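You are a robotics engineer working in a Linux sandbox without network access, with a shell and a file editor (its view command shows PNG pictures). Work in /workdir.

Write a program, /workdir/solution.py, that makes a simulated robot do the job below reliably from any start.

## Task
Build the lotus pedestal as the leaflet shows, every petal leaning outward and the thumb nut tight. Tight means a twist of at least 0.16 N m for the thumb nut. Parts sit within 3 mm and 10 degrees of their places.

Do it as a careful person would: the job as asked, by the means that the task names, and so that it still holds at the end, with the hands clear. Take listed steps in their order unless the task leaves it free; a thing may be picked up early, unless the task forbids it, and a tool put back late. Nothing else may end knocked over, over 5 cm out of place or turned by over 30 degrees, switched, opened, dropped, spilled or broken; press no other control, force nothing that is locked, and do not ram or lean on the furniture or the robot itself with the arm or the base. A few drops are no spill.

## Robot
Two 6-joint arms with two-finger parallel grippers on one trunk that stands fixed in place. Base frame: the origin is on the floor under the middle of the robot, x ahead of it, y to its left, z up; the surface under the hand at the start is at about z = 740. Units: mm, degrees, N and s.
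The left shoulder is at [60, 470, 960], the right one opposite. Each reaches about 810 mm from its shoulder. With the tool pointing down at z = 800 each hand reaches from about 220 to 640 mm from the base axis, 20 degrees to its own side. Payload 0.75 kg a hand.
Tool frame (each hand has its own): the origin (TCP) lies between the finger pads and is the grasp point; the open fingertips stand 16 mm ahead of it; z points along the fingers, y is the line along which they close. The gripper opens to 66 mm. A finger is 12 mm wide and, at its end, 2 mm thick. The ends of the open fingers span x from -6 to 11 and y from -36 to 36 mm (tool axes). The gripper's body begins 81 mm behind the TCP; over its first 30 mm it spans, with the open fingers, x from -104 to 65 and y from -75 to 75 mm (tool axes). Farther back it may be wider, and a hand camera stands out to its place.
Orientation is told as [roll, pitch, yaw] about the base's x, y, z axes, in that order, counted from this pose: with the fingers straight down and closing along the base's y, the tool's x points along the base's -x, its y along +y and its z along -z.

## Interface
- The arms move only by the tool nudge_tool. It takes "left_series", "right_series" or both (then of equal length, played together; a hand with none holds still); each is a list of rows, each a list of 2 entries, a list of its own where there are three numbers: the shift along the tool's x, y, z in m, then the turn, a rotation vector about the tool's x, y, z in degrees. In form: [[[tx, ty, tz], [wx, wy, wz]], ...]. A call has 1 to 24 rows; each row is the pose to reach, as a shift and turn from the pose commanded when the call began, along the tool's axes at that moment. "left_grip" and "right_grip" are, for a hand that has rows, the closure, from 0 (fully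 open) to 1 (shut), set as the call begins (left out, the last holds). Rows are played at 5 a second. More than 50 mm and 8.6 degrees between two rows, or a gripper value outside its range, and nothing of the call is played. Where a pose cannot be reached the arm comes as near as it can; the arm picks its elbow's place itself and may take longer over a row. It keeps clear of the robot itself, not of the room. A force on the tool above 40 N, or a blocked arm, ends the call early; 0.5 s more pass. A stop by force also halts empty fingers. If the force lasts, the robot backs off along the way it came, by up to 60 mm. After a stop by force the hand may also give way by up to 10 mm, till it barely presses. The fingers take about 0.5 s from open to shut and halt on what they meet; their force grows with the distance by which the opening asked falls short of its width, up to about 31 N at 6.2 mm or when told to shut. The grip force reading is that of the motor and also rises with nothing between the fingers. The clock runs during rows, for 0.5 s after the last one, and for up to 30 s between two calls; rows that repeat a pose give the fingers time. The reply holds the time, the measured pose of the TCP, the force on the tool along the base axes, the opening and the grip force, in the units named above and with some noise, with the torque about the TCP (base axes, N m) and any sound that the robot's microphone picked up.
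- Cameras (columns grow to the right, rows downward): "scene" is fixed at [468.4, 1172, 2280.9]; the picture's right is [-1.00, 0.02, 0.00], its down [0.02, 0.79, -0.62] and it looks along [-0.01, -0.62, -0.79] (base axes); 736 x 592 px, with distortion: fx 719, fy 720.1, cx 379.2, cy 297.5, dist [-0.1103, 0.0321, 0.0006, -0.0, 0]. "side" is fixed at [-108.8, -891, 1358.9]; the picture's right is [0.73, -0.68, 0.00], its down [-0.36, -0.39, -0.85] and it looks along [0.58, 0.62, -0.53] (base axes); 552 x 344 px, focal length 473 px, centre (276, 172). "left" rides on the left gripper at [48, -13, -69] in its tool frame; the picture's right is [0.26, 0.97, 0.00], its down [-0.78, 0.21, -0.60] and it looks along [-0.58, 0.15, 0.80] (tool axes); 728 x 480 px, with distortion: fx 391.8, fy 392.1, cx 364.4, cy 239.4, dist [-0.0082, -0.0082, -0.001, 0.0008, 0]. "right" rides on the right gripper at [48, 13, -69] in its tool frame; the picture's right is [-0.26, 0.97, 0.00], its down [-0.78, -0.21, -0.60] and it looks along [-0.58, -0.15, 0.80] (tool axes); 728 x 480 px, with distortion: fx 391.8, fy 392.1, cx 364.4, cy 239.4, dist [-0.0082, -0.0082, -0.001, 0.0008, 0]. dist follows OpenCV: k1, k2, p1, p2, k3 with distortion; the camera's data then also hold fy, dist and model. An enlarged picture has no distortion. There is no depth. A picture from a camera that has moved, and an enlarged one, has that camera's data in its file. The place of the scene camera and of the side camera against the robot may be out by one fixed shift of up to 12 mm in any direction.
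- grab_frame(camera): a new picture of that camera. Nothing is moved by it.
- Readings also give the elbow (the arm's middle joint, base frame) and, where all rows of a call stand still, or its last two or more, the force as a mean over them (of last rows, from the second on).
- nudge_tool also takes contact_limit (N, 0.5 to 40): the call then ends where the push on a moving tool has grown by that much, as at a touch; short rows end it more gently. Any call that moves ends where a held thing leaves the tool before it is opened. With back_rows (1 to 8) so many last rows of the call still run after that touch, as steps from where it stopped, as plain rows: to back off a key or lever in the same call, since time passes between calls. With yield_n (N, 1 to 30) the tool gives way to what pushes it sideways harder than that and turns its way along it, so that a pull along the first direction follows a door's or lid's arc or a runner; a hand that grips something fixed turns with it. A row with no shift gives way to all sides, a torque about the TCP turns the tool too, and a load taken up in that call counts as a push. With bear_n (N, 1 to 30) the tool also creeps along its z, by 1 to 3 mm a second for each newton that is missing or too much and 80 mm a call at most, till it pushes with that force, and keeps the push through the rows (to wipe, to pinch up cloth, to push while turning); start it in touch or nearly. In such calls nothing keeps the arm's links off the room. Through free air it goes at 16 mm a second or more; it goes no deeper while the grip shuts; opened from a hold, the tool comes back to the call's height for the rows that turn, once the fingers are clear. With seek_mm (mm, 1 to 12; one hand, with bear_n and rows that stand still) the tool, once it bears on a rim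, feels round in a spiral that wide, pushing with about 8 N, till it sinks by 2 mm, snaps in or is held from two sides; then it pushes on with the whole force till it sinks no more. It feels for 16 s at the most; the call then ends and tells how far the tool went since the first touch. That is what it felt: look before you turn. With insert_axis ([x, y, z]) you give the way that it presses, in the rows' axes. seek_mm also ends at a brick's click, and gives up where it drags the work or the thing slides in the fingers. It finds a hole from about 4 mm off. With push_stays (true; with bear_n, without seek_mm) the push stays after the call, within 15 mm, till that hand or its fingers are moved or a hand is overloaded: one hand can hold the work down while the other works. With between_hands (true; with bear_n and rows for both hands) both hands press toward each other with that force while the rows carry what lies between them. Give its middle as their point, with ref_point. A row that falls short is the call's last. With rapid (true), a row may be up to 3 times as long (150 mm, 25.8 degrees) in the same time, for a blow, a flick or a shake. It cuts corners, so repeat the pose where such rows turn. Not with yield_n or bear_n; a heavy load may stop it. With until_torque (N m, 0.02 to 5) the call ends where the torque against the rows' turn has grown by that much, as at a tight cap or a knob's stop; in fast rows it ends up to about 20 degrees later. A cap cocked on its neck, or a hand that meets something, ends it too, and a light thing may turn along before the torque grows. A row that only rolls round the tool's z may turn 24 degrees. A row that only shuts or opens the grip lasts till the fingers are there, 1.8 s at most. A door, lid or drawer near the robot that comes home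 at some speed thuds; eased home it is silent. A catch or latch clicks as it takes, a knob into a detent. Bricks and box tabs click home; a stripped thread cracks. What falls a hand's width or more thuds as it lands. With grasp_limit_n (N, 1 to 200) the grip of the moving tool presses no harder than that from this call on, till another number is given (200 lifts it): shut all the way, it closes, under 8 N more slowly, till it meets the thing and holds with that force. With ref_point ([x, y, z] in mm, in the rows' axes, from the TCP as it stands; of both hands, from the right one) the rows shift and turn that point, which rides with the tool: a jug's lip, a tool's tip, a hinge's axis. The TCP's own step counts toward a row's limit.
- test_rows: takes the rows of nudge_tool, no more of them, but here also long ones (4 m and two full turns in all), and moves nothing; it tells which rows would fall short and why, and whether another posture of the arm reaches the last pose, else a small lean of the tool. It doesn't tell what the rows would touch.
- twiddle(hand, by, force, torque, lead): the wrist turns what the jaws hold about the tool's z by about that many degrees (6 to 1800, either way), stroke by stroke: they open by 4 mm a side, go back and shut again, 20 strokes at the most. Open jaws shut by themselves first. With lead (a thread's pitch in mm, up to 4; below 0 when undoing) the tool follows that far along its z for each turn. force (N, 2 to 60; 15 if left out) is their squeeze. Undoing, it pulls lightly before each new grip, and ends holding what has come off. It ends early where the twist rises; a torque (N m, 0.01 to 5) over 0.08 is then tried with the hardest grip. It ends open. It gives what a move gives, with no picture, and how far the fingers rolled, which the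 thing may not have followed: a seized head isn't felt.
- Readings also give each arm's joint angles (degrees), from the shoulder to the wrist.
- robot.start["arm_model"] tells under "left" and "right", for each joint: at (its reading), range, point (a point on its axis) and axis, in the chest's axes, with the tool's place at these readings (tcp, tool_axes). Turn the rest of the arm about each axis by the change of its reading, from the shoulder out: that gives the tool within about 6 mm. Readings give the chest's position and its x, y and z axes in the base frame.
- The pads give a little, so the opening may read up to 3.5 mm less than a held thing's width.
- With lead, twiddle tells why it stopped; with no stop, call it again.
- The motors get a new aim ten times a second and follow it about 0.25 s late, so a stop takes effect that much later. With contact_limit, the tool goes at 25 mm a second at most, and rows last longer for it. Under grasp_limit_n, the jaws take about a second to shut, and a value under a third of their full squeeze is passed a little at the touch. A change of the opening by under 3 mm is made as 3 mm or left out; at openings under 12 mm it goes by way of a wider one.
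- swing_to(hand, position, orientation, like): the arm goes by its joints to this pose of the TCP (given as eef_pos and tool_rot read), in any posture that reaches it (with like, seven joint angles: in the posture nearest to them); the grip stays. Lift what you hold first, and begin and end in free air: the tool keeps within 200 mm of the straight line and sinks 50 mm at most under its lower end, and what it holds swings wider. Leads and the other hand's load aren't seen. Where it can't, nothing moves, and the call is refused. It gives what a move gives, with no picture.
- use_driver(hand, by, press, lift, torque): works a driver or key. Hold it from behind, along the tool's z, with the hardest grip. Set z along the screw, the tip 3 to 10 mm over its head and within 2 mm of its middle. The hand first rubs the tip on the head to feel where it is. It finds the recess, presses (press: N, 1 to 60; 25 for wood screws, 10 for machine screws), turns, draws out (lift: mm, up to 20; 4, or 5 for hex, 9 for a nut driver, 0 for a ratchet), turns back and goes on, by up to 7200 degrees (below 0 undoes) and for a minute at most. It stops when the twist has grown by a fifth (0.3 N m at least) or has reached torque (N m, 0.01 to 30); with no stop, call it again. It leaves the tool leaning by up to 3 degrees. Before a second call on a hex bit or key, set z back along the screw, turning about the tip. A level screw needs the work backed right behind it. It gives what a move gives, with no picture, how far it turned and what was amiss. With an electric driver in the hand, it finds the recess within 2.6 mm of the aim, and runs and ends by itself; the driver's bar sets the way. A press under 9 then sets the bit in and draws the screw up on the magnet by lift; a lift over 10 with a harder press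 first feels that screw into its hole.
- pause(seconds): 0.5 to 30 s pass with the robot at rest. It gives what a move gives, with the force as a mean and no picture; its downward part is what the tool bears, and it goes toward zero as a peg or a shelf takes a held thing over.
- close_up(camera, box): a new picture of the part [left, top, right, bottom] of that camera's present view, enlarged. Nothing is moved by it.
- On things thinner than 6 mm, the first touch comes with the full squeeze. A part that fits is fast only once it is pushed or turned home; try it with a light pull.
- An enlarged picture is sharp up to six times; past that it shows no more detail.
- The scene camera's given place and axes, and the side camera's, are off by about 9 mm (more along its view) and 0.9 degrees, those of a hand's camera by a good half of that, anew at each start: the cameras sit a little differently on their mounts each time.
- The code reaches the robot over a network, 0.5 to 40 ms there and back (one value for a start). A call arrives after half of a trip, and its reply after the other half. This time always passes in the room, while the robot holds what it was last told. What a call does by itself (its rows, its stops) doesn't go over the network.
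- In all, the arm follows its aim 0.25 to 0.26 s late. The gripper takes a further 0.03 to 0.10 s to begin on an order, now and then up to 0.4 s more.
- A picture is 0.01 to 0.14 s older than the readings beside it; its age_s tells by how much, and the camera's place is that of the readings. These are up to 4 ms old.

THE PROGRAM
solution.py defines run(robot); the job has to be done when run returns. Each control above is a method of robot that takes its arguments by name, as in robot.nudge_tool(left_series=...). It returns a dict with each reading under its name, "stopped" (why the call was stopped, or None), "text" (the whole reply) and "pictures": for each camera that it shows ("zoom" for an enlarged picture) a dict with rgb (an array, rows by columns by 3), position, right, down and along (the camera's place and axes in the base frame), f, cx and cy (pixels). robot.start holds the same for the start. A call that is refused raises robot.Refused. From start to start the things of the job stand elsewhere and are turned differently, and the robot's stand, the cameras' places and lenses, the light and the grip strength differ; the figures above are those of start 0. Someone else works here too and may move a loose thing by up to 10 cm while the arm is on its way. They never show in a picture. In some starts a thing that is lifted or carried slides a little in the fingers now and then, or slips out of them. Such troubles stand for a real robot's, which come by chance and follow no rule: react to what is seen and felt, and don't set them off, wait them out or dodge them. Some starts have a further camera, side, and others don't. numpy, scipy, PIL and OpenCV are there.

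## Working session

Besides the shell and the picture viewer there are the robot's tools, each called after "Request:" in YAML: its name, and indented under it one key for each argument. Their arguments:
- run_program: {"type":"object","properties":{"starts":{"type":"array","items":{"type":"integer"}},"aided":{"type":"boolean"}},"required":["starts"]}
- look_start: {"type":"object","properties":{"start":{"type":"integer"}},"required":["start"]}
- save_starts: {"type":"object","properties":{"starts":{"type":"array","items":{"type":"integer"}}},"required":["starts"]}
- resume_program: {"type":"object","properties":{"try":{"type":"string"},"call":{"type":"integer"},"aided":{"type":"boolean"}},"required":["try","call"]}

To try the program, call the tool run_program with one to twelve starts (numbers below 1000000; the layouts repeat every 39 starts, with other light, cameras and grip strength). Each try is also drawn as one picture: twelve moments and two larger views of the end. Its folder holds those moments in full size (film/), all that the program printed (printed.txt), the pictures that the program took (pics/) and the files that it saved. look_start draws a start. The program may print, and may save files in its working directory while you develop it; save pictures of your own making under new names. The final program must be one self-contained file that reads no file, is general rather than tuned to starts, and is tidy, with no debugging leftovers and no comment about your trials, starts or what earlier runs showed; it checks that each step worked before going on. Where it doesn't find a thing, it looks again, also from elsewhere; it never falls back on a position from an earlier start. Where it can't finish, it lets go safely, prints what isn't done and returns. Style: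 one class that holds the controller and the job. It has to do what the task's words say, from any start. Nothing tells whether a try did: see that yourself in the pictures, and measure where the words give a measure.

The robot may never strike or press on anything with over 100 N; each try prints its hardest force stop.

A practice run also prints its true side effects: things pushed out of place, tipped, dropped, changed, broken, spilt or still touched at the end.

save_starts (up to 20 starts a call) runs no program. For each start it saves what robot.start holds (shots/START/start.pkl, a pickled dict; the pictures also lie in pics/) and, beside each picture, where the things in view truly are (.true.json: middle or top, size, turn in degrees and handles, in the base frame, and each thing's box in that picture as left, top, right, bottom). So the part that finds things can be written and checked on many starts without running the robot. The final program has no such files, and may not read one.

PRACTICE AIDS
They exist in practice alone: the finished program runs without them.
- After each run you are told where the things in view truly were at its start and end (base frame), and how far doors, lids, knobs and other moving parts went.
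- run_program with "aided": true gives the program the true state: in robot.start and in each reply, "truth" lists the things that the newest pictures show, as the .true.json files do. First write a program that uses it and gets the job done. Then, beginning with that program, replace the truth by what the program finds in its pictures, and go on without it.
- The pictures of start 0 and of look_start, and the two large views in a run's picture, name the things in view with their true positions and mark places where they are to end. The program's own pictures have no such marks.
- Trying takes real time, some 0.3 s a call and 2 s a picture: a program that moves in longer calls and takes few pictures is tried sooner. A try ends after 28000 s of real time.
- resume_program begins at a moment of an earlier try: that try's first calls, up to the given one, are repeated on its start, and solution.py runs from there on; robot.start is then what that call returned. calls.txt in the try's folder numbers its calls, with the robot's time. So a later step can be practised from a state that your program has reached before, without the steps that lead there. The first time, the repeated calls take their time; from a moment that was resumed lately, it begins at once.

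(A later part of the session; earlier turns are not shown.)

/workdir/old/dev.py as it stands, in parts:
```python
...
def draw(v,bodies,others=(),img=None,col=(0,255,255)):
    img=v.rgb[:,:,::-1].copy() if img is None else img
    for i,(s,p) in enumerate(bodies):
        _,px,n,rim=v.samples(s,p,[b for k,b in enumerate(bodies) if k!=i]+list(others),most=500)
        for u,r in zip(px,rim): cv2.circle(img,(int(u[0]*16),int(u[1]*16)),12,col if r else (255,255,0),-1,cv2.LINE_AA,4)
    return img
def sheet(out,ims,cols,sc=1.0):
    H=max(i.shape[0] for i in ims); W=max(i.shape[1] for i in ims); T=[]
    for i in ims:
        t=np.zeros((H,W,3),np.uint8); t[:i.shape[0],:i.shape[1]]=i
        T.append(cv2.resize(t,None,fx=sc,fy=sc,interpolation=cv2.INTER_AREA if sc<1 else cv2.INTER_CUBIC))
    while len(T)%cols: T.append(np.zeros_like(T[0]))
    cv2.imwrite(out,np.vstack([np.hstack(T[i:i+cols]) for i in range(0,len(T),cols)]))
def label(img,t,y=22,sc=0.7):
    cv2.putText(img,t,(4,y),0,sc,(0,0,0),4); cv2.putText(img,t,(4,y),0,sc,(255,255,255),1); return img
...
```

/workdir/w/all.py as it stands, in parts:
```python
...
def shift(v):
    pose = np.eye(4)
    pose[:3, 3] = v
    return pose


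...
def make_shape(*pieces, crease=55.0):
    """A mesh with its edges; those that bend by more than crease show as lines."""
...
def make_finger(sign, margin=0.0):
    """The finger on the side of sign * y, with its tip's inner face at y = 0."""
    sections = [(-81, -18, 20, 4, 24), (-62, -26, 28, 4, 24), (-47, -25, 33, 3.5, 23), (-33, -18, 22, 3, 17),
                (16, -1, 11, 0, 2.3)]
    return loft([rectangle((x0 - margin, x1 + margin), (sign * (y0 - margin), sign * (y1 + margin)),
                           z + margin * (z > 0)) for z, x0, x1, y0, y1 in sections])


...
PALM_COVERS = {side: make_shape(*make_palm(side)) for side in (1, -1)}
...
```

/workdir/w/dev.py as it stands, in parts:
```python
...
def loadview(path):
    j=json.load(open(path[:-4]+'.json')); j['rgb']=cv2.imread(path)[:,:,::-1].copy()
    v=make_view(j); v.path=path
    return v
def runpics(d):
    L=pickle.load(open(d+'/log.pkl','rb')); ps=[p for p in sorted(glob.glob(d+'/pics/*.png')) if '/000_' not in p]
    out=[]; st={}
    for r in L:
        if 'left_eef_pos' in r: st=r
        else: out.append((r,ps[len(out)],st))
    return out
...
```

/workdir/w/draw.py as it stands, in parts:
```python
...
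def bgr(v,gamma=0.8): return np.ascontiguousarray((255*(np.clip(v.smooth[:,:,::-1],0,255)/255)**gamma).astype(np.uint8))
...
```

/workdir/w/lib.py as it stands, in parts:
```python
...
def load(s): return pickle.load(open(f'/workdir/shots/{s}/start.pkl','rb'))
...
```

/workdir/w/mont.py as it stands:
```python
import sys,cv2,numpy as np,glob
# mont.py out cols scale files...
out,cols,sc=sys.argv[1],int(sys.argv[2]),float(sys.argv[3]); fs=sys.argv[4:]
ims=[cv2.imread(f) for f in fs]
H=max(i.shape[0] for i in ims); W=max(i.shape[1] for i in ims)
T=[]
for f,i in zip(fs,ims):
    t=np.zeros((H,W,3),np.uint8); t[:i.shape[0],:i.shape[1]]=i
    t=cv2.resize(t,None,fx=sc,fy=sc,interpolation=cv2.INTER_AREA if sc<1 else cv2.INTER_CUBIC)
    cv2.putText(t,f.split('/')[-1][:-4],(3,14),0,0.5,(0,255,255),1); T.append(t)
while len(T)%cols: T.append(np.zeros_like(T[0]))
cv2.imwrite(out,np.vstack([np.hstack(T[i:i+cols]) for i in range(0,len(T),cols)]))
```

```bash
cd /workdir; cat src/f_control.py src/g_calib.py; cat w/tail.py w/x1.py w/dev.py w/draw.py w/lib.py
```

```text
# ---------------------------------------------------------------- the robot at work

class LotusBuilder:
    """Drives both arms, keeps track of what is on the table, and builds the pedestal."""

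    def __init__(self, robot):
        self.robot = robot
        self.arms = {side: Record(name=name, side=side, offsets=np.zeros(6), mount=np.eye(4), way=np.zeros(6, int),
                                  learnt_lag=np.zeros((2, 6)), lens=robot.start["pictures"][name], load=None)
                     for name, side in (("left", 1), ("right", -1))}
        self.things = []
        self.fixtures = []
        self.base = None
        self.take_in(robot.start)
        for arm in self.arms.values():
            self.lose_aim(arm)

    # ------------------------------------------------------------ readings

    def take_in(self, reply):
        """Keeps the readings; the tool's pose refines the coarser joint angles."""
        for arm in self.arms.values():
            joints = np.delete(np.array(reply[f"{arm.name}_joint angles"], float), 2)
            pose = reading_pose(reply[f"{arm.name}_eef_pos"], reply[f"{arm.name}_tool_rot"])
            arm.read = least_squares(lambda q: np.r_[step_between(pose, tool_of(arm.side, q)), 2 * (q - joints)],
                                     joints, rounds=1)
            arm.width = reply[f"{arm.name}_width"]
            arm.force = np.array(reply[f"{arm.name}_ft_force"])
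        return reply

    def joints(self, arm):
        return arm.read + arm.offsets

    def tool(self, arm):
        return tool_of(arm.side, self.joints(arm))

    def other(self, arm):
        return self.arms[-arm.side]

    def reach(self, arm, pose):
        """The joints that truly put the tool at the pose, or None."""
        joints = joints_of(arm.side, pose)
        if joints is None or (joints - arm.offsets < LOWEST).any() or (joints - arm.offsets > HIGHEST).any():
            return None
        return joints

    # ------------------------------------------------------------ moving

    def lag(self, arm, read, way):
        return (usual_lag(arm.side, read) + arm.learnt_lag)[way, np.arange(6)]

    def lose_aim(self, arm):
        """After a stop, the commanded joints can only be guessed."""
        arm.aim = arm.read + usual_lag(arm.side, arm.read).mean(0)
        arm.anchored = False

    def anchor(self, arm):
        """Makes the commanded joints known again, by a swing to where the arm is."""
        pose = tool_of(arm.side, arm.aim)
        r = (pose @ turn(Y * 180))[:3, :3]
        rotation = [bearing([r[2, 2], r[2, 1]]), -float(np.degrees(np.arcsin(r[2, 0]))), bearing(r[:2, 0])]
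        try:
            self.take_in(self.robot.swing_to(hand=arm.name, position=pose[:3, 3].tolist(), orientation=rotation,
                                             like=np.insert(arm.aim, 2, 0).tolist()))
            arm.anchored = True
        except self.robot.Refused:
            pass

    def play(self, aims, **options):
        """Plays rows of commanded joints, given for each side; False if the robot stopped short."""
        count = max(len(rows) for rows in aims.values())
        for first in range(0, count, 22):
            for side, rows in aims.items():
                arm = self.arms[side]
                back = inverse(tool_of(side, arm.aim))
                chunk = [rows[min(k, len(rows) - 1)] for k in range(first, min(first + 22, count))]
                steps = [back @ tool_of(side, joints) for joints in chunk]
                options[f"{arm.name}_series"] = [[(s[:3, 3] / 1000).tolist(), turn_of(s).tolist()] for s in steps]
                arm.aim = chunk[-1]
            if self.take_in(self.robot.nudge_tool(**options))["stopped"]:
                for side in aims:
                    self.lose_aim(self.arms[side])
                return False
        return True

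    def rows_for(self, arm, route, pace):
        """Commanded joints along a route of true joints, at up to pace mm a row, leading each joint's friction."""
        route = np.array([arm.read] + [joints - arm.offsets for joints in route])
        dense = np.vstack([route[:1]] + [np.linspace(a, b, 2 + int(np.abs(b - a).max() / 3))[1:]
                                         for a, b in zip(route, route[1:])])
        poses = [tool_of(arm.side, joints) for joints in dense]
        steps = np.array([step_between(a, b) for a, b in zip(poses, poses[1:])])
        effort = np.maximum(np.linalg.norm(steps[:, :3], axis=1), 5.7 * np.linalg.norm(steps[:, 3:], axis=1))
        effort = np.r_[0, np.cumsum(np.maximum(effort, 3 * np.abs(np.diff(dense, axis=0)).max(1)) + 1e-6)]
        shares = np.r_[0.4, np.ones(int(max(effort[-1] / pace + 0.3, 0))), 0.3] if effort[-1] > 3 else np.ones(1)
        marks = np.cumsum(shares) / shares.sum() * effort[-1]
        rows, before, aim = [], arm.read, arm.aim
        for joints in np.array([np.interp(marks, effort, column) for column in dense.T]).T:
            moving = np.abs(joints - before) > 0.02
            arm.way = np.where(moving, joints < before, arm.way)
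            before = np.where(moving, joints, before)
            aim = np.where(moving, joints + self.lag(arm, joints, arm.way), aim)
            rows.append(aim)
        return self.within_limits(arm, rows)

    def within_limits(self, arm, rows):
        """The rows, with more between those that lie too far apart."""
        checked = [arm.aim]
        for joints in rows:
            step = step_between(tool_of(arm.side, checked[-1]), tool_of(arm.side, joints))
            parts = int(max(norm(step[:3]) / 48.5, norm(step[3:]) / 8.2)) + 1
            checked += list(np.linspace(checked[-1], joints, parts + 1)[1:])
        return checked[1:]

    def follow(self, routes, pace=42.0, free=True, **options):
        """Moves arms along routes of true joints; in free air, it learns how far each joint trails."""
        before = {side: self.arms[side].read for side in routes}
        done = self.play({side: self.rows_for(self.arms[side], route, pace) for side, route in routes.items()},
                         **options)
        for side in routes if done and free else ():
            arm = self.arms[side]
            surprise = np.clip(arm.aim - arm.read - self.lag(arm, arm.read, arm.way), -0.6, 0.6)
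            went = (arm.read - before[side]) * (1 - 2 * arm.way) > 0.25
            arm.learnt_lag[arm.way, np.arange(6)] += 0.4 * surprise * went
        return done

    def line(self, arm, start, end):
        """Joints along the straight line between two tool poses, or None if it leaves the arm's reach."""
        step = step_between(start, end)
        parts = np.linspace(0, 1, 2 + int(max(norm(step[:3]) / 12, norm(step[3:]) / 5)))[1:]
        route = [self.reach(arm, moved(start, step * part)) for part in parts]
        if any(joints is None for joints in route) or (len(route) > 1 and np.abs(np.diff(route, axis=0)).max() > 40):
            return None
        return route

    def glide(self, arm, pose, pace=25.0, free=True, **options):
        """Moves the tool straight to the pose."""
        route = self.line(arm, self.tool(arm), pose)
        return route is not None and self.follow({arm.side: route}, pace, free, **options)

    def settle(self, arm, pose, point=(5, 0, 12), tolerance=0.7, tries=4):
        """Creeps until a point of the tool is where the pose puts it; tells how far off it stays."""
        goal = joints_of(arm.side, pose)
        for remaining in range(tries, -1, -1):
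            here = carry(self.tool(arm), point)
            miss = norm(here - carry(pose, point))
            if miss < tolerance or not remaining or goal is None:
                return miss
            error = goal - self.joints(arm)
            effect = [norm(carry(tool_of(arm.side, self.joints(arm) + step), point) - here) for step in np.diag(error)]
            moving = (np.array(effect) > tolerance / 2.5) | (np.abs(error) > 0.5)
            way = np.where(moving, error < 0, arm.way)
            turned_back = arm.read + error + 0.8 * self.lag(arm, arm.read, way) + 0.2 * (arm.aim - arm.read)
            aim = np.where(way != arm.way, turned_back, arm.aim + error * moving)
            arm.way = way
            self.play({arm.side: self.within_limits(arm, [aim])})

    def grip(self, arm, width, force=200):
        """Opens or shuts the jaws to a width; tells the width that they reached."""
        closure = float(np.clip(1 - width / 66, 0, 1))
        self.play({arm.side: [arm.aim]}, grasp_limit_n=force, **{f"{arm.name}_grip": closure})
        return arm.width

    # ------------------------------------------------------------ keeping clear

    def hand_bodies(self, side, pose, width):
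        return [(PALM_SOLIDS[side], pose)] + [(FINGER_SOLIDS[sign], pose @ shift(Y * sign * width / 2))
                                              for sign in (1, -1)]

    def arm_bodies(self, arm, joints, width=None):
        pose = tool_of(arm.side, joints)
        elbow = elbow_of(arm.side, joints)
        bodies = self.hand_bodies(arm.side, pose, arm.width if width is None else width)
        bodies.append((FOREARM_SOLID, frame(elbow, pose[:3, 3] - HAND * pose[:3, 2] - elbow, Z)))
        if arm.load:
            bodies.append((arm.load.kind.solid, pose @ arm.load.hold))
        return bodies

    def obstacles(self, arm=None, spare=()):
        """All but the table that is in an arm's way, leaving out the spared things."""
        bodies = self.fixtures + [(thing.kind.solid, thing.pose) for thing in self.things
                                  if not any(thing is other for other in spare)]
        return bodies + (self.arm_bodies(self.other(arm), self.joints(self.other(arm))) if arm else [])

    def clearance(self, bodies, obstacles, enough=30.0, table=True):
        gap = enough
        for body in bodies:
            if table:
                gap = min(gap, (body[0].dots @ body[1][2, :3]).min() + body[1][2, 3] - TABLE)
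            for obstacle in obstacles:
                gap = gap_between(body, obstacle, gap) if gap > 0 else gap
        return gap

    def route_is_clear(self, arm, route, obstacles, ends):
        """Whether a route keeps a margin, which may shrink toward the gaps at its two ends."""
        dense = np.vstack([route[:1]] + [np.linspace(a, b, 2 + int(np.abs((b - a) * [1, 1, 1, 0.5, 0.5, 0.3]).max() / 2.5))[1:]
                                         for a, b in zip(route, route[1:])])
        places = np.array([carry(tool_of(arm.side, joints), [[0, 0, 0], [0, 75, -90]]) for joints in dense])
        gone = np.r_[0, np.cumsum(np.linalg.norm(np.diff(places, axis=0), axis=2).max(1))]
        margins = np.minimum(22, np.minimum(ends[0] + 0.15 * gone, ends[1] + 0.15 * (gone[-1] - gone)) - 3)
        order = np.argsort((np.arange(len(dense)) * 0.618) % 1)
        return all(self.clearance(self.arm_bodies(arm, dense[k]), obstacles, max(margins[k], 0) + 1) >= margins[k]
                   for k in order)

    def route_to(self, arm, goal):
        """A clear route of joints to the goal: direct, or by way of higher poses. None if there is none."""
        start, obstacles = self.joints(arm), self.obstacles(arm)
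        ends = [self.clearance(self.arm_bodies(arm, joints), obstacles) for joints in (start, goal)]

        def exits(joints):
            pose = tool_of(arm.side, joints)
            toward = unit((shoulder_of(arm.side) - pose[:3, 3]) * [1, 1, 0])
            ways = [-70 * pose[:3, 2], 60 * Z + 15 * toward, 140 * Z + 50 * toward, 230 * Z + 110 * toward]
            found = [self.reach(arm, shift(way) @ pose) for way in ways]
            return [[]] + [[via] for via in found if via is not None and np.abs(via - joints).max() < 100]

        middles = [[], [np.r_[(start + goal)[0] / 2, -10, 95, (start + goal)[3] / 2, 70, (start + goal)[5] / 2]],
                   [np.r_[start[0], -10, 95, start[3:]], np.r_[goal[0], -10, 95, goal[3:]]]]
        routes = [np.array([start, *out, *middle, *into, goal])
                  for out in exits(start) for middle in middles for into in exits(goal)]
        routes.sort(key=lambda route: np.abs(np.diff(route, axis=0) * [1, 1, 1, 0.6, 0.6, 0.6]).max(1).sum() + len(route))
        return next((route[1:] for route in routes if self.route_is_clear(arm, route, obstacles, ends)), None)

    def travel(self, arm, pose, **options):
        """Takes the tool to the pose by a clear route."""
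        goal = self.reach(arm, pose)
        route = None if goal is None else self.route_to(arm, goal)
        done = route is not None and self.follow({arm.side: route}, **options)
        if done and not arm.anchored and self.clearance(self.arm_bodies(arm, goal), self.obstacles(arm), 50) >= 50:
            self.anchor(arm)
        return done

    def park(self, arm):
        return self.travel(arm, frame([400, 400 * arm.side, 1020], -Z, heading(180 - 12 * arm.side)))

    # ------------------------------------------------------------ looking

    def place_view(self, view):
        """Gives a view its camera's true pose."""
        arm = self.arms[view.side]
        view.pose = (tool_of(arm.side, view.read + arm.offsets) @ inverse(tool_of(arm.side, view.read))
                     @ view.reported @ arm.mount)

    def covers(self, arm, pose=None, own=True):
        """The shapes of a hand that hide things from a camera."""
        pose = self.tool(arm) if pose is None else pose
        fingers = [(FINGER_COVERS[sign], pose @ shift(Y * sign * arm.width / 2)) for sign in (1, -1)]
        return fingers if own else fingers + [(PALM_COVERS[arm.side], pose)]

    def camera(self, arm, pose=None):
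        """The view that the hand's camera has from a tool pose, without a picture."""
        pose = self.tool(arm) if pose is None else pose
        return Record(pose=pose @ camera_mount(arm.side) @ arm.mount, f=arm.lens["f"],
                      middle=np.array([arm.lens["cx"], arm.lens["cy"]]), size=np.array(arm.lens["rgb"].shape[1::-1]),
                      covers=self.covers(arm, pose) + self.covers(self.other(arm), own=False))

    def look(self, arm, points=None, margin=8.0):
        """A picture from the hand's camera; given points, enlarged to them and margin mm around."""
        camera, box = self.camera(arm), None
        if points is not None:
            pixels = np.clip(project(camera, points), 0, camera.size)
            rim = margin * camera.f / norm(np.mean(points, axis=0) - camera.pose[:3, 3])
            share = max(((np.ptp(pixels, axis=0) + 2 * rim) / camera.size).max(), 0.2)
            if share < 0.85:
                half = camera.size * share / 2
                middle = np.clip((pixels.min(0) + pixels.max(0)) / 2, half, camera.size - half)
                box = [int(edge) for edge in np.r_[middle - half, middle + half]]
        if box:
            view = make_view(self.robot.close_up(camera=arm.name, box=box)["pictures"]["zoom"])
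        else:
            view = make_view(self.robot.grab_frame(camera=arm.name)["pictures"][arm.name])
        view.side, view.read, view.covers = arm.side, arm.read, camera.covers
        self.place_view(view)
        return view

    def looking_pose(self, arm, target, azimuth, rise, distance, roll=0.0, row=130):
        """The tool pose whose camera sees the target in that picture row, from that direction.

        Without roll, the camera is on top of the hand and the picture is level.
        """
        sight = -heading(azimuth, rise)
        camera = frame(target - distance * sight, sight, heading(azimuth + 90)) @ turn(Z * roll)
        tip = np.degrees(np.arctan((row - arm.lens["cy"]) / arm.lens["f"]))
        return camera @ turn(X * tip) @ inverse(camera_mount(arm.side) @ arm.mount)

    def azimuth_of(self, arm, point):
        """The direction in which the arm's shoulder lies from a point."""
        return bearing(shoulder_of(arm.side) - point)

    # ------------------------------------------------------------ calibration

    def search_base(self, view, guess=None):
        """The base in a view whose camera may be well off."""
        if guess is None:
            starts = [upright([x, y, TABLE], yaw) for x in (390, 470) for y in (-80, 0, 80) for yaw in range(0, 60, 10)]
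        else:
            starts = [moved(guess, np.r_[0, 0, 0, tilt, yaw]) for yaw in (0, -5, 5)
                      for tilt in ((0, 0), (4, 0), (-4, 0), (0, 4), (0, -4))]
        slid = sorted((slide(view, BASE.shape, pose, 70, level=guess is None) for pose in starts), key=lambda s: -s[1])
        slack = [30, 30, 30, 5, 5, 6]
        fits = [fit(view, BASE.shape, pose, slack, tint=BASE.tint, reaches=(16, 12, 8, 4, 3)) for pose, _ in slid[:6]]
        return max(fits, key=lambda found: found.support * min(found.count, 150))

    def solve_calibration(self, sightings, guess):
        """Joint offsets and camera mounts that bring all sightings of the base to one upright pose."""
        doubt = np.array([1.5, 1, 1, 3.5, 3.5, 3.5, 4, 4, 4, 0.5, 0.5, 0.5] * 2)

        def misses(values):
            for arm, own in zip(self.arms.values(), values[3:].reshape(2, 12)):
                arm.offsets, arm.mount = own[:6], moved(np.eye(4), own[6:])
            base, rows = upright([*values[:2], TABLE], values[2]), []
            for view, seen, weight in sightings:
                self.place_view(view)
                step = step_between(base, view.pose @ seen)
                step[5] = wrap(step[5], 60)
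                rows.append(weight @ step)
            return np.array(rows)

        values = np.r_[guess[:2, 3], bearing(guess[:2, 0]), np.zeros(24)]
        trust = np.ones(len(sightings))
        for _ in range(3):
            values = least_squares(lambda v: np.r_[(misses(v) * trust[:, None]).ravel(), v[3:] / doubt], values, 1)
            sizes = np.linalg.norm(misses(values), axis=1)
            trust = 1 / np.sqrt(1 + (sizes / max(4, 2 * np.median(sizes))) ** 4)
        return upright([*values[:2], TABLE], values[2]), sizes

    def sight_base(self, arm, guess):
        """One sighting of the base for the calibration, or None."""
        view = self.look(arm)
        found = self.search_base(view, guess)
        if found.support < 0.6 and guess is not None:
            found = self.search_base(view)
        if found.support < 0.6 or found.count < 80:
            return None
        if guess is not None:
            found.pose = found.pose @ turn(Z * 60 * round(wrap(bearing(guess[:2, 0]) - bearing(found.pose[:2, 0])) / 60))
        weight = np.linalg.inv(np.linalg.cholesky(found.spread + np.diag([0.4, 0.4, 0.4, 0.1, 0.1, 0.1]) ** 2))
        view.smooth = view.slopes = None
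        return view, inverse(view.pose) @ found.pose, weight

    def calibrate(self):
        """Looks at the base from many postures, to learn where the hands and their cameras truly are."""
        for arm in self.arms.values():
            pose = self.tool(arm)
            self.glide(arm, shift(Z * max(1070 - pose[2, 3], 0)) @ pose)
            self.anchor(arm)
        self.fixtures = [(make_solid(block((520, 900), 900, (TABLE, 1010)), spacing=60), np.eye(4))]
        postures = [(0, 62, 370, 0), (-25, 72, 350, 65), (-20, 50, 350, 125), (20, 45, 430, 60), (30, 42, 340, -20),
                    (-15, 40, 420, -60), (20, 60, 350, -120), (0, 80, 370, -50)]
        sightings, guess = [], None
        for arm in self.arms.values():
            self.park(self.other(arm))
            for azimuth, rise, distance, roll in postures:
                target = np.array([420.0, 0, 810]) if guess is None else guess[:3, 3] + 75 * Z
                poses = (self.looking_pose(arm, target, self.azimuth_of(arm, target) + azimuth * arm.side, rise - less,
                                           distance + 2 * less, roll * arm.side, 150) for less in (0, 8, 16))
                if any(self.travel(arm, pose) for pose in poses):
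                    sighting = self.sight_base(arm, guess)
                    if sighting:
                        sightings.append(sighting)
                        first = sighting[0].pose @ sighting[1] if guess is None else guess
                        guess, sizes = self.solve_calibration(sightings, first)
                        self.things = [Record(kind=BASE, pose=guess)]
        self.base = self.things[0]
        return sizes



# ======================= development harness
import pickle, time, sys, os, traceback
exec(open('/workdir/w/draw.py').read())
class Spy:
    def __init__(s,robot): s.r=robot; s.start=robot.start; s.Refused=robot.Refused; s.log=[]; s.n=0; s.last=robot.start; s.truth=robot.start.get('truth'); s.t0=time.time()
    def __getattr__(s,name):
        def call(**kw):
            s.n+=1; r=getattr(s.r,name)(**kw); e={k:v for k,v in r.items() if k not in('pictures','truth')}; e['call']=name; e['n']=s.n
            e['kw']={k:(v if 'series' not in k else len(v)) for k,v in kw.items()}; s.log.append(e)
            if 'time_s' in r: s.last=r
            if 'truth' in r: s.truth=r['truth']
            if r.get('stopped'): note('STOPPED',name,r['stopped'])
            return r
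        return call
LOG=open('log.txt','w'); SPY=None; VIEWS=[]
def note(*a):
    print(f"[{SPY.n} {SPY.last['time_s']:.0f}s]",*[np.round(x,2) if isinstance(x,(np.ndarray,float,np.floating)) else x for x in a],file=LOG,flush=True)
_look=LotusBuilder.look
def look(self,arm,*a,**k):
    v=_look(self,arm,*a,**k); v.n=SPY.n
    VIEWS.append(dict(n=SPY.n,side=arm.side,read=arm.read,pose=v.pose,reported=v.reported,f=v.f,middle=v.middle,tools={s:self.tool(x) for s,x in self.arms.items()},widths={s:x.width for s,x in self.arms.items()},truth=SPY.truth,tag=getattr(self,'tag',None)))
    return v
LotusBuilder.look=look
def snap(v,bodies,name):
    cv2.imwrite(f'd{v.n:04d}_{name}.jpg',label(draw(v,bodies),f'{v.n} {name}'),[1,85])
def run(robot):
    global SPY
    SPY=Spy(robot); b=LotusBuilder(SPY)
    try: experiment(b)
    except Exception: traceback.print_exc(file=sys.stdout); note(traceback.format_exc())
    pickle.dump(SPY.log,open('log.pkl','wb')); pickle.dump(dict(views=VIEWS,cal={s:(a.offsets,a.mount) for s,a in b.arms.items()}),open('views.pkl','wb'))
    print('calls',SPY.n,'sim',SPY.last['time_s'],'real',round(time.time()-SPY.t0),'cpu',round(time.process_time()))
def experiment(b):
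    sizes=b.calibrate(); print(sizes, b.base.pose[:2,3],bearing(b.base.pose[:2,0])%60)
    for a in b.arms.values(): note(a.offsets,step_between(np.eye(4),a.mount),a.learnt_lag)
    rng=np.random.default_rng(1); L,R=b.arms[1],b.arms[-1]
    # survey pictures
    for a in (R,L):
        b.park(b.other(a))
        for tgt,rise,d in (([400,170],70,330),([600,200],55,380),([400,450],80,330),([620,480],60,380),([620,0],35,450),([300,0],60,400)):
            t=np.array([tgt[0],tgt[1]*a.side,TABLE]); b.tag='survey'
            ok=any(b.travel(a,b.looking_pose(a,t,b.azimuth_of(a,t),rise-k,d+3*k,r,190)) for k in (0,10,20) for r in (180,140,-140,0))
            note('survey',tgt,ok)
            if ok: b.look(a)
    b.park(L)
    # settle test
    for a in (L,R):
        P=frame([400,250*a.side,900],heading(-40*a.side,-60),-Z); b.travel(a,P)
        for k in range(8):
            Q=shift(rng.normal(0,[2,2,2] if k%2 else [12,12,12]))@P; P=Q; b.glide(a,Q); m0=norm(step_between(b.tool(a),Q)[:3]); n=SPY.n
            m=b.settle(a,Q,tolerance=0.4,tries=5); note('settle',m0,m,SPY.n-n)
        b.park(a)
    # gripper pictures
    b.tag='gripper'; b.fixtures=[]
    for a in (L,R) if b.base.pose[0,3]<400 else ():
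        o=b.other(a); b.park(o)
        for k,(rise,roll,w) in enumerate(((-70,0,66),(-70,90,66),(-70,180,20),(-70,-90,20),(-20,45,40),(-20,135,5))):
            P=frame([380,60*a.side,1010],heading(-50*a.side,rise),heading(-50*a.side+180,0))@turn(Z*(roll-90)*0.9)
            if not b.travel(a,P): note('no',k); continue
            b.grip(a,w); t=carry(P,[0,0,-60])
            if any(b.travel(o,b.looking_pose(o,t,b.azimuth_of(o,t)+d,r,300,ro,150)) for r in (10,25) for d in (0,-20,20) for ro in (0,180)):
                b.look(o,carry(b.tool(a),[[0,0,20],[0,0,-190],[-110,0,-130],[70,0,-80],[0,80,-90],[0,-80,-90]]))
            b.look(a)
        b.grip(a,66); b.park(a)
import sys,json,pickle,glob,time,os
for f in sorted(glob.glob('/workdir/src/[a-z]_*.py')): pass
exec(compile(''.join(open(f).read() for f in sorted(glob.glob('/workdir/src/[a-z]_*.py'))),'/workdir/w/all.py','exec'))
open('/workdir/w/all.py','w').write(''.join(open(f).read() for f in sorted(glob.glob('/workdir/src/[a-z]_*.py'))))
exec(open('/workdir/w/draw.py').read())
def loadview(path):
    j=json.load(open(path[:-4]+'.json')); j['rgb']=cv2.imread(path)[:,:,::-1].copy()
    v=make_view(j); v.path=path
    return v
def runpics(d):
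    L=pickle.load(open(d+'/log.pkl','rb')); ps=[p for p in sorted(glob.glob(d+'/pics/*.png')) if '/000_' not in p]
    out=[]; st={}
    for r in L:
        if 'left_eef_pos' in r: st=r
        else: out.append((r,ps[len(out)],st))
    return out
def fitdims(make,par,sig,items,tint=None,rounds=(10,6,4,4,3),slack=(8,8,8,3,3,5),extra=None):
    """joint fit of shape parameters and poses; items=[view,pose,others]"""
    par=np.array(par,float); p0=par.copy(); sig=np.array(sig,float); n=len(par)
    E=[it[1].copy() for it in items]
    for reach in rounds:
        D=[]; cache={}
        for it in items:
            v,pose,oth=it[:3]; key=tuple(it[3:])
            if key not in cache:
                S=make(par,*key); cache[key]=S,[(make(par+np.eye(n)[k]*0.01,*key).points-S.points)/0.01 for k in range(n)]
            S,dV=cache[key]
            m=edge_points(v,S,pose,oth,most=600); e,t=m.edges,m.part
            off,w=edges_across(v,m,reach,tint); J=pixel_rates(v,m,pose[:3,3])
            Jp=np.array([(((d[e[:,0]]*(1-t)+d[e[:,1]]*t)@pose[:3,:3].T)*J[:,:3]).sum(1) for d in dV]).T
            D.append((off,w,J,Jp))
        x=np.zeros(n+6*len(items))
        for sg in np.geomspace(reach/2,max(reach/6,0.7),7):
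            H=np.zeros((len(x),len(x))); g=np.zeros(len(x)); sup=[]
            H[:n,:n]=np.diag(1/sig**2); g[:n]=-(par+x[:n]-p0)/sig**2
            if extra is not None:
                r0=extra(par+x[:n]); A=np.array([(extra(par+x[:n]+np.eye(n)[k]*0.01)-r0)/0.01 for k in range(n)]).T
                H[:n,:n]+=A.T@A; g[:n]-=A.T@r0
            for i,(off,w,J,Jp) in enumerate(D):
                idx=np.r_[0:n,n+6*i:n+6*i+6]; A=np.c_[Jp,J]
                miss=off-(A@x[idx])[:,None]; b=w*np.exp(-.5*(miss/sg)**2); sup.append((np.minimum(2*w,1)*np.exp(-.5*(miss/1.2)**2)).max(1).mean()); b/=b.sum(1,keepdims=True)+0.15
                tr=0.3/max(sg,1)**2
                H[np.ix_(idx,idx)]+=tr*(A.T*b.sum(1))@A; g[idx]+=tr*A.T@(b*miss).sum(1)
                k=idx[n:]; P=1/np.array(slack,float)**2; H[k,k]+=P; g[k]-=P*(step_between(E[i],items[i][1])+x[k])
            x+=np.linalg.solve(H,g)
        par+=x[:n]
        for i,it in enumerate(items): it[1]=moved(it[1],x[n+6*i:n+6*i+6])
    return par,np.sqrt(np.diag(np.linalg.inv(H))[:n]),np.array(sup)
np.set_printoptions(precision=2,suppress=True,linewidth=160)
def bgr(v,gamma=0.8): return np.ascontiguousarray((255*(np.clip(v.smooth[:,:,::-1],0,255)/255)**gamma).astype(np.uint8))
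def draw(v,bodies,others=(),img=None,col=(0,255,255)):
    img=bgr(v) if img is None else img
    for i,(s,p) in enumerate(bodies):
        m=edge_points(v,s,p,[b for k,b in enumerate(bodies) if k!=i]+list(others),most=300)
        for u,r in zip(m.pixels,m.rim): cv2.circle(img,(int(u[0]*16),int(u[1]*16)),14,col if r else (255,255,0),-1,cv2.LINE_AA,4)
    return img
def sheet(out,ims,cols,sc=1.0):
    H=max(i.shape[0] for i in ims); W=max(i.shape[1] for i in ims); T=[]
    for i in ims:
        t=np.zeros((H,W,3),np.uint8); t[:i.shape[0],:i.shape[1]]=i
        T.append(cv2.resize(t,None,fx=sc,fy=sc,interpolation=cv2.INTER_AREA if sc<1 else cv2.INTER_CUBIC))
    while len(T)%cols: T.append(np.zeros_like(T[0]))
    cv2.imwrite(out,np.vstack([np.hstack(T[i:i+cols]) for i in range(0,len(T),cols)]))
def label(img,t,y=22,sc=0.7):
    cv2.putText(img,t,(4,y),0,sc,(0,0,0),4); cv2.putText(img,t,(4,y),0,sc,(255,255,255),1); return img
def things(r): t=r['truth']; return t['things'] if isinstance(t,dict) else t
import pickle, json, numpy as np, cv2
def load(s): return pickle.load(open(f'/workdir/shots/{s}/start.pkl','rb'))
def truth(s):
    out={}
    for c in ['scene','left','right','side']:
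        try: t=json.load(open(f'/workdir/shots/{s}/pics/000_{c}.true.json'))
        except: continue
        for th in t['things']:
            out[(th['name'],tuple(th['centre']))]=th
    return list(out.values())
def save(p,rgb): cv2.imwrite(p,np.ascontiguousarray(rgb[:,:,::-1]))
```

```bash
cd /workdir; for d in runs/010_start*; do echo == $d; cat $d/log.txt | cut -c1-220; done; ls runs/010_start3/pics | head -80 | tr '\n' ' '
```

```text
== runs/010_start3
[35 69s] [ 1.25 -0.05  0.39 -2.75  0.29  2.26] [ 1.63 -2.24 -0.39  0.09 -0.01 -0.11] [[ 0.05  0.02  0.12 -0.12  0.06  0.09]
 [ 0.01 -0.13 -0.17 -0.17  0.07  0.13]]
[35 69s] [-0.69 -0.02 -0.03  1.15  2.84 -5.41] [-2.54  0.7  -6.42 -0.01 -0.27 -0.31] [[ 0.1   0.03 -0.13 -0.26  0.13  0.1 ]
 [ 0.02 -0.13 -0.1   0.32  0.01 -0.11]]
[37 75s] survey [400, 170] True
[39 76s] survey [600, 200] True
[41 78s] survey [400, 450] True
[43 80s] survey [620, 480] True
[45 83s] survey [620, 0] True
[47 85s] survey [300, 0] True
[50 90s] survey [400, 170] True
[52 92s] survey [600, 200] True
[54 94s] survey [400, 450] True
[56 95s] survey [620, 480] True
[58 98s] survey [620, 0] True
[60 100s] survey [300, 0] True
[64 106s] settle 0.34 0.3 0
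[70 110s] settle 1.53 1.31 5
[76 115s] settle 0.55 1.52 5
[82 119s] settle 1.73 1.56 5
[88 124s] settle 0.84 0.82 5
[94 129s] settle 1.1 0.59 5
[100 133s] settle 0.88 0.93 5
[101 134s] settle 0.34 0.35 0
[109 143s] settle 1.75 1.79 5
[115 148s] settle 1.05 0.7 5
[120 152s] settle 1.23 0.4 4
[125 156s] settle 1.3 0.13 4
[128 158s] settle 0.94 0.13 2
[134 163s] settle 0.7 0.32 5
[139 167s] settle 0.81 0.16 4
[145 171s] settle 0.56 0.43 5
[207 264s] no 4
[207 264s] no 5
== runs/010_start36
[35 70s] [-0.13  0.02  0.04 -0.54 -0.32 -1.21] [-5.1   2.99  4.97  0.26  0.07  0.17] [[-0.02 -0.03  0.1  -0.1  -0.02 -0.1 ]
 [-0.04 -0.03 -0.32  0.08  0.16  0.01]]
[35 70s] [-2.1  -0.28 -0.31  6.33 -0.15  4.16] [ 0.81 -4.14 -2.04 -0.26 -0.15 -0.  ] [[ 0.03  0.13 -0.11 -0.14  0.34  0.27]
 [ 0.   -0.05 -0.3  -0.18  0.08 -0.11]]
[37 76s] survey [400, 170] True
[39 78s] survey [600, 200] True
[41 80s] survey [400, 450] True
[43 81s] survey [620, 480] True
[45 84s] survey [620, 0] True
[47 86s] survey [300, 0] True
[50 91s] survey [400, 170] True
[52 93s] survey [600, 200] True
[54 95s] survey [400, 450] True
[56 96s] survey [620, 480] True
[58 99s] survey [620, 0] True
[60 101s] survey [300, 0] True
[69 110s] settle 1.73 1.32 5
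[75 115s] settle 1.79 1.05 5
[77 116s] settle 0.74 0.2 1
[83 121s] settle 2.72 1.92 5
[85 122s] settle 1.96 0.16 1
[91 127s] settle 1.07 1.11 5
[97 131s] settle 1.45 0.49 5
[103 136s] settle 0.85 0.69 5
[111 145s] settle 0.96 1.24 5
[117 149s] settle 1.12 1.12 5
[123 154s] settle 2.09 0.76 5
[129 158s] settle 1.11 1.03 5
[135 163s] settle 1.36 1.13 5
[141 168s] settle 0.6 0.79 5
[147 172s] settle 0.4 0.28 5
[152 176s] settle 1.05 0.35 4
== runs/010_start5
[35 71s] [-0.41  0.43 -0.98  3.54 -0.63 -0.87] [-5.45  5.36 11.11 -0.52 -0.08  0.05] [[-0.06 -0.07 -0.02 -0.18  0.05  0.23]
 [ 0.11 -0.05 -0.08 -0.07 -0.09 -0.07]]
[35 71s] [ 0.11  0.34 -0.01 -2.95  1.19  0.58] [-2.58  0.82 -0.64 -0.64 -0.48 -0.28] [[-0.02  0.01 -0.28 -0.22  0.3   0.03]
 [ 0.07 -0.03 -0.37 -0.07  0.08  0.03]]
[37 77s] survey [400, 170] True
[39 79s] survey [600, 200] True
[41 81s] survey [400, 450] True
[43 82s] survey [620, 480] True
[45 85s] survey [620, 0] True
[47 87s] survey [300, 0] True
[50 92s] survey [400, 170] True
[52 94s] survey [600, 200] True
[54 96s] survey [400, 450] True
[56 97s] survey [620, 480] True
[58 100s] survey [620, 0] True
[60 102s] survey [300, 0] True
[69 112s] settle 2.0 1.22 5
[75 116s] settle 1.66 1.56 5
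[81 121s] settle 1.06 1.14 5
[87 126s] settle 1.53 1.57 5
[89 127s] settle 1.36 0.17 1
[91 129s] settle 2.41 0.25 1
[97 134s] settle 1.72 0.97 5
[101 137s] settle 1.81 0.25 3
[109 146s] settle 1.98 0.71 5
[115 151s] settle 1.37 1.68 5
[121 156s] settle 1.76 0.71 5
[126 160s] settle 1.17 0.35 4
[131 164s] settle 1.34 0.13 4
[136 168s] settle 1.01 0.29 4
[142 172s] settle 1.49 0.81 5
[148 177s] settle 2.09 0.97 5
000_left.json 000_left.png 000_right.json 000_right.png 000_scene.json 000_scene.png 000_side.json 000_side.png 008_left.json 008_left.png 011_left.json 011_left.png 013_left.json 013_left.png 017_left.json 017_left.png 019_left.json 019_left.png 022_left.json 022_left.png 028_right.json 028_right.png 030_right.json 030_right.png 033_right.json 033_right.png 037_right.json 037_right.png 040_right.json 040_right.png 042_right.json 042_right.png 045_right.json 045_right.png 049_right.json 049_right.png 051_right.json 051_right.png 053_right.json 053_right.png 056_right.json 056_right.png 058_right.json 058_right.png 060_right.json 060_right.png 064_left.json 064_left.png 066_left.json 066_left.png 069_left.json 069_left.png 071_left.json 071_left.png 073_left.json 073_left.png 076_left.json 076_left.png 176_zoom.json 176_zoom.png 177_left.json 177_left.png 182_zoom.json 182_zoom.png 183_left.json 183_left.png 187_zoom.json 187_zoom.png 188_left.json 188_left.png 194_zoom.json 194_zoom.png 195_left.json 195_left.png 202_zoom.json 202_zoom.png 203_left.json 203_left.png 210_zoom.json 210_zoom.png 
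```

View /workdir/start0/pics/000_scene.png

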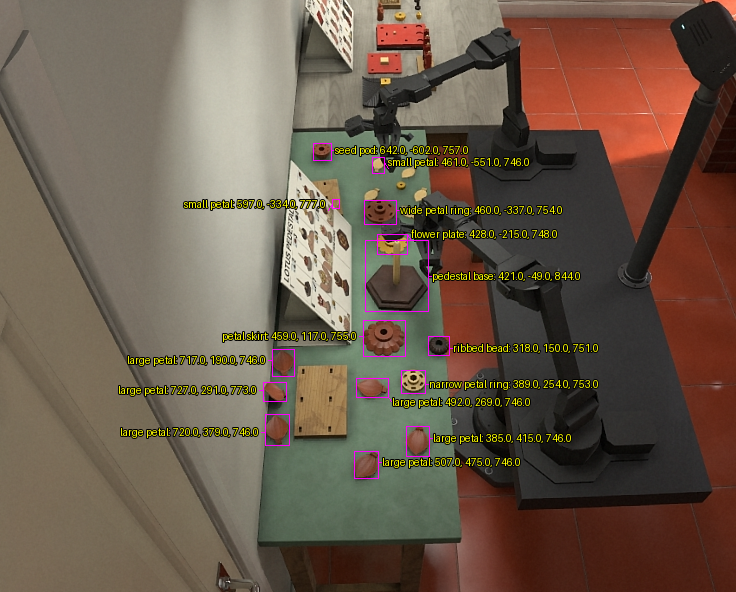

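```bash
cd /workdir; p=runs/010_start3/pics; python3 w/mont.py /tmp/a.png 3 0.72 $p/049_right.png $p/051_right.png $p/053_right.png $p/056_right.png $p/058_right.png $p/060_right.png $p/064_left.png $p/066_left.png $p/069_left.png $p/071_left.png $p/073_left.png $p/076_left.png; ls $p | grep png | tail -22 | tr '\n' ' '
```

```text
073_left.png 076_left.png 176_zoom.png 177_left.png 182_zoom.png 183_left.png 187_zoom.png 188_left.png 194_zoom.png 195_left.png 202_zoom.png 203_left.png 210_zoom.png 211_left.png 220_zoom.png 221_right.png 226_zoom.png 227_right.png 231_zoom.png 232_right.png 238_zoom.png 239_right.png 
```

View /tmp/a.png

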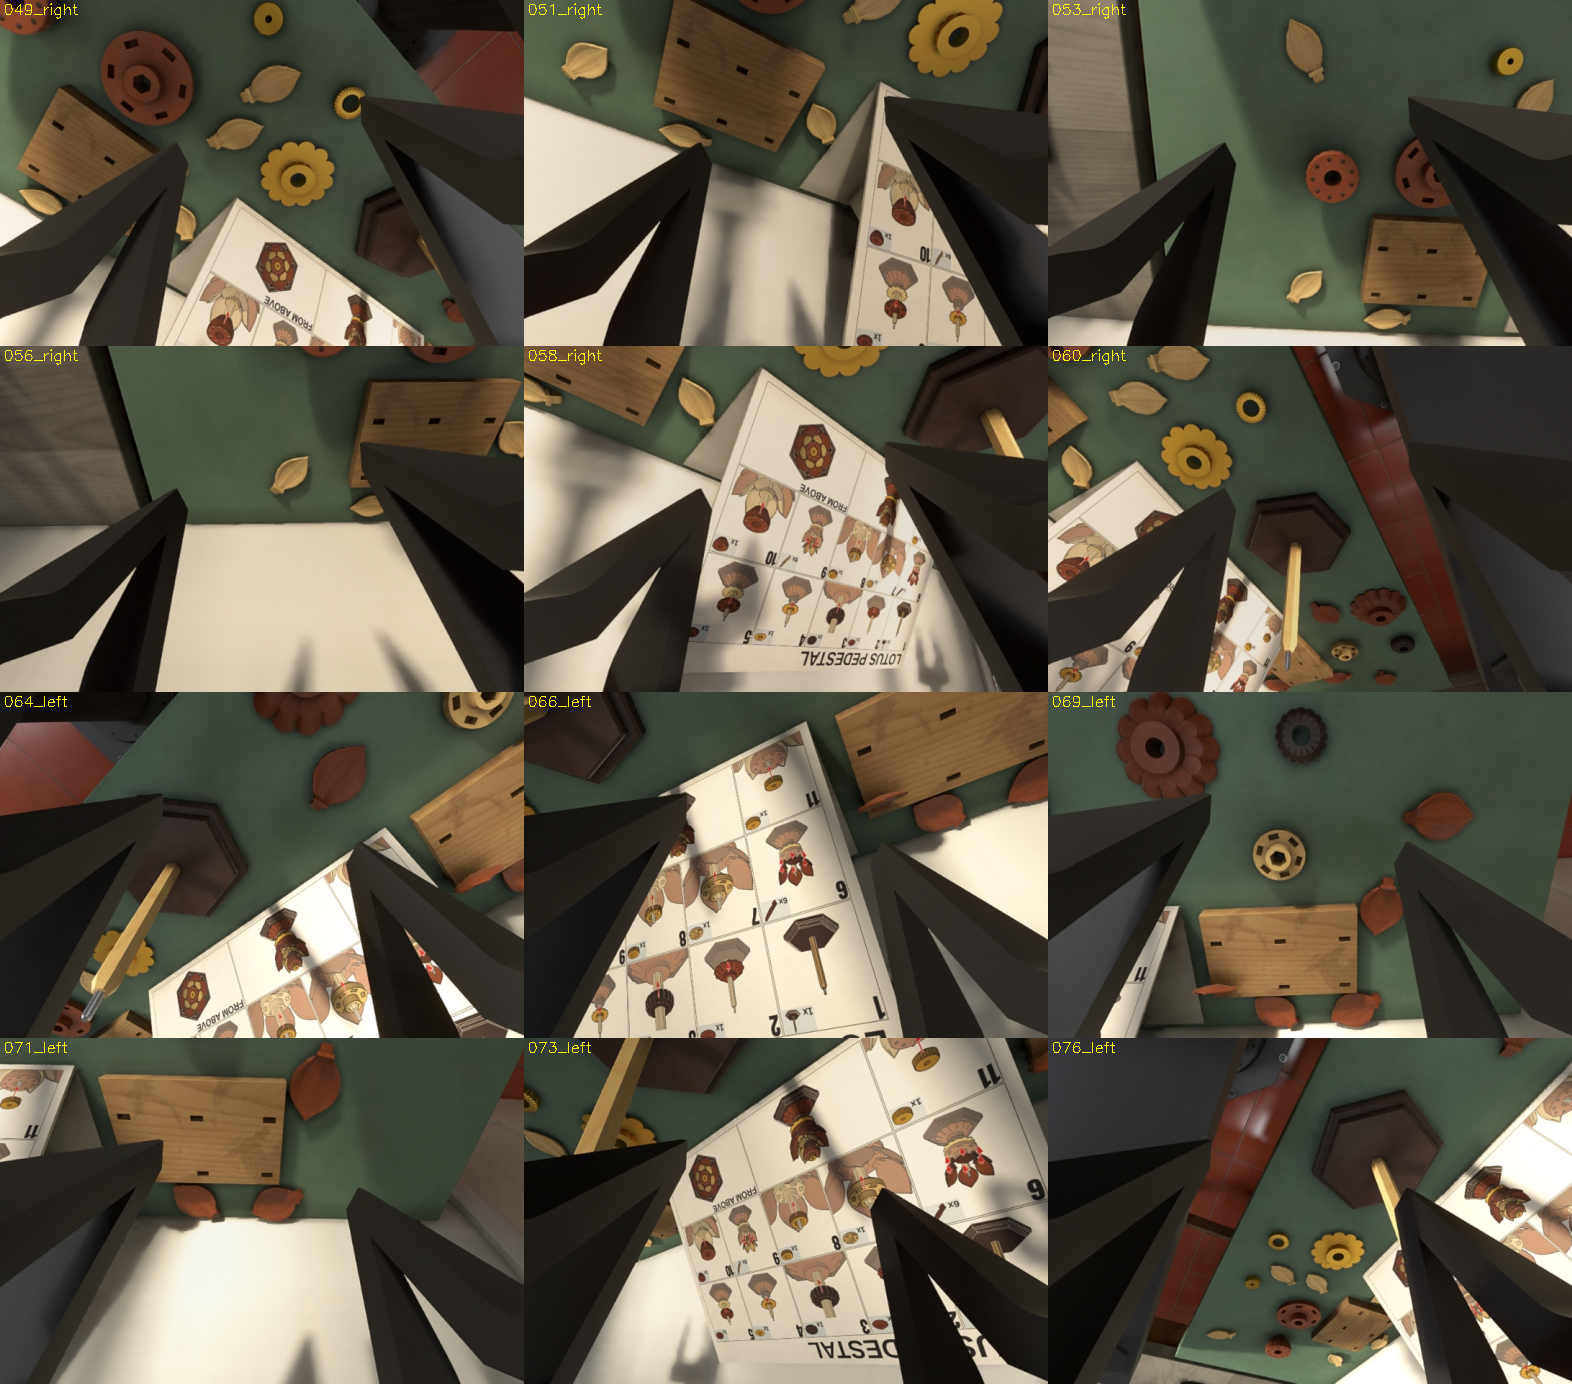

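```bash
cd /workdir; cat > w/g1.py <<'E'
exec(open('/workdir/w/dev.py').read())
d='runs/010_start3'
D=pickle.load(open(d+'/views.pkl','rb')); pics=runpics(d); byn={r['n']:p for r,p,st in pics}
ims=[]
for V in D['views']:
    if V['tag']=='gripper' and 'zoom' in byn[V['n']]:
        v=loadview(byn[V['n']]); v.pose=V['pose']; s=-V['side']; P=V['tools'][s]; w=V['widths'][s]
        B=[(make_shape(make_finger(sg)),P@shift(Y*sg*w/2)) for sg in(1,-1)]+[(PALM_COVERS[s],P)]
        img=bgr(v,0.5); ims.append(label(draw(v,B,img=img),f"{V['n']} side{s} w{w}"))
sheet('/tmp/a.png',ims[:6],2,1.0); sheet('/tmp/b.png',ims[6:],2,1.0)
E
python3 w/g1.py
```

```text
(no output)
```

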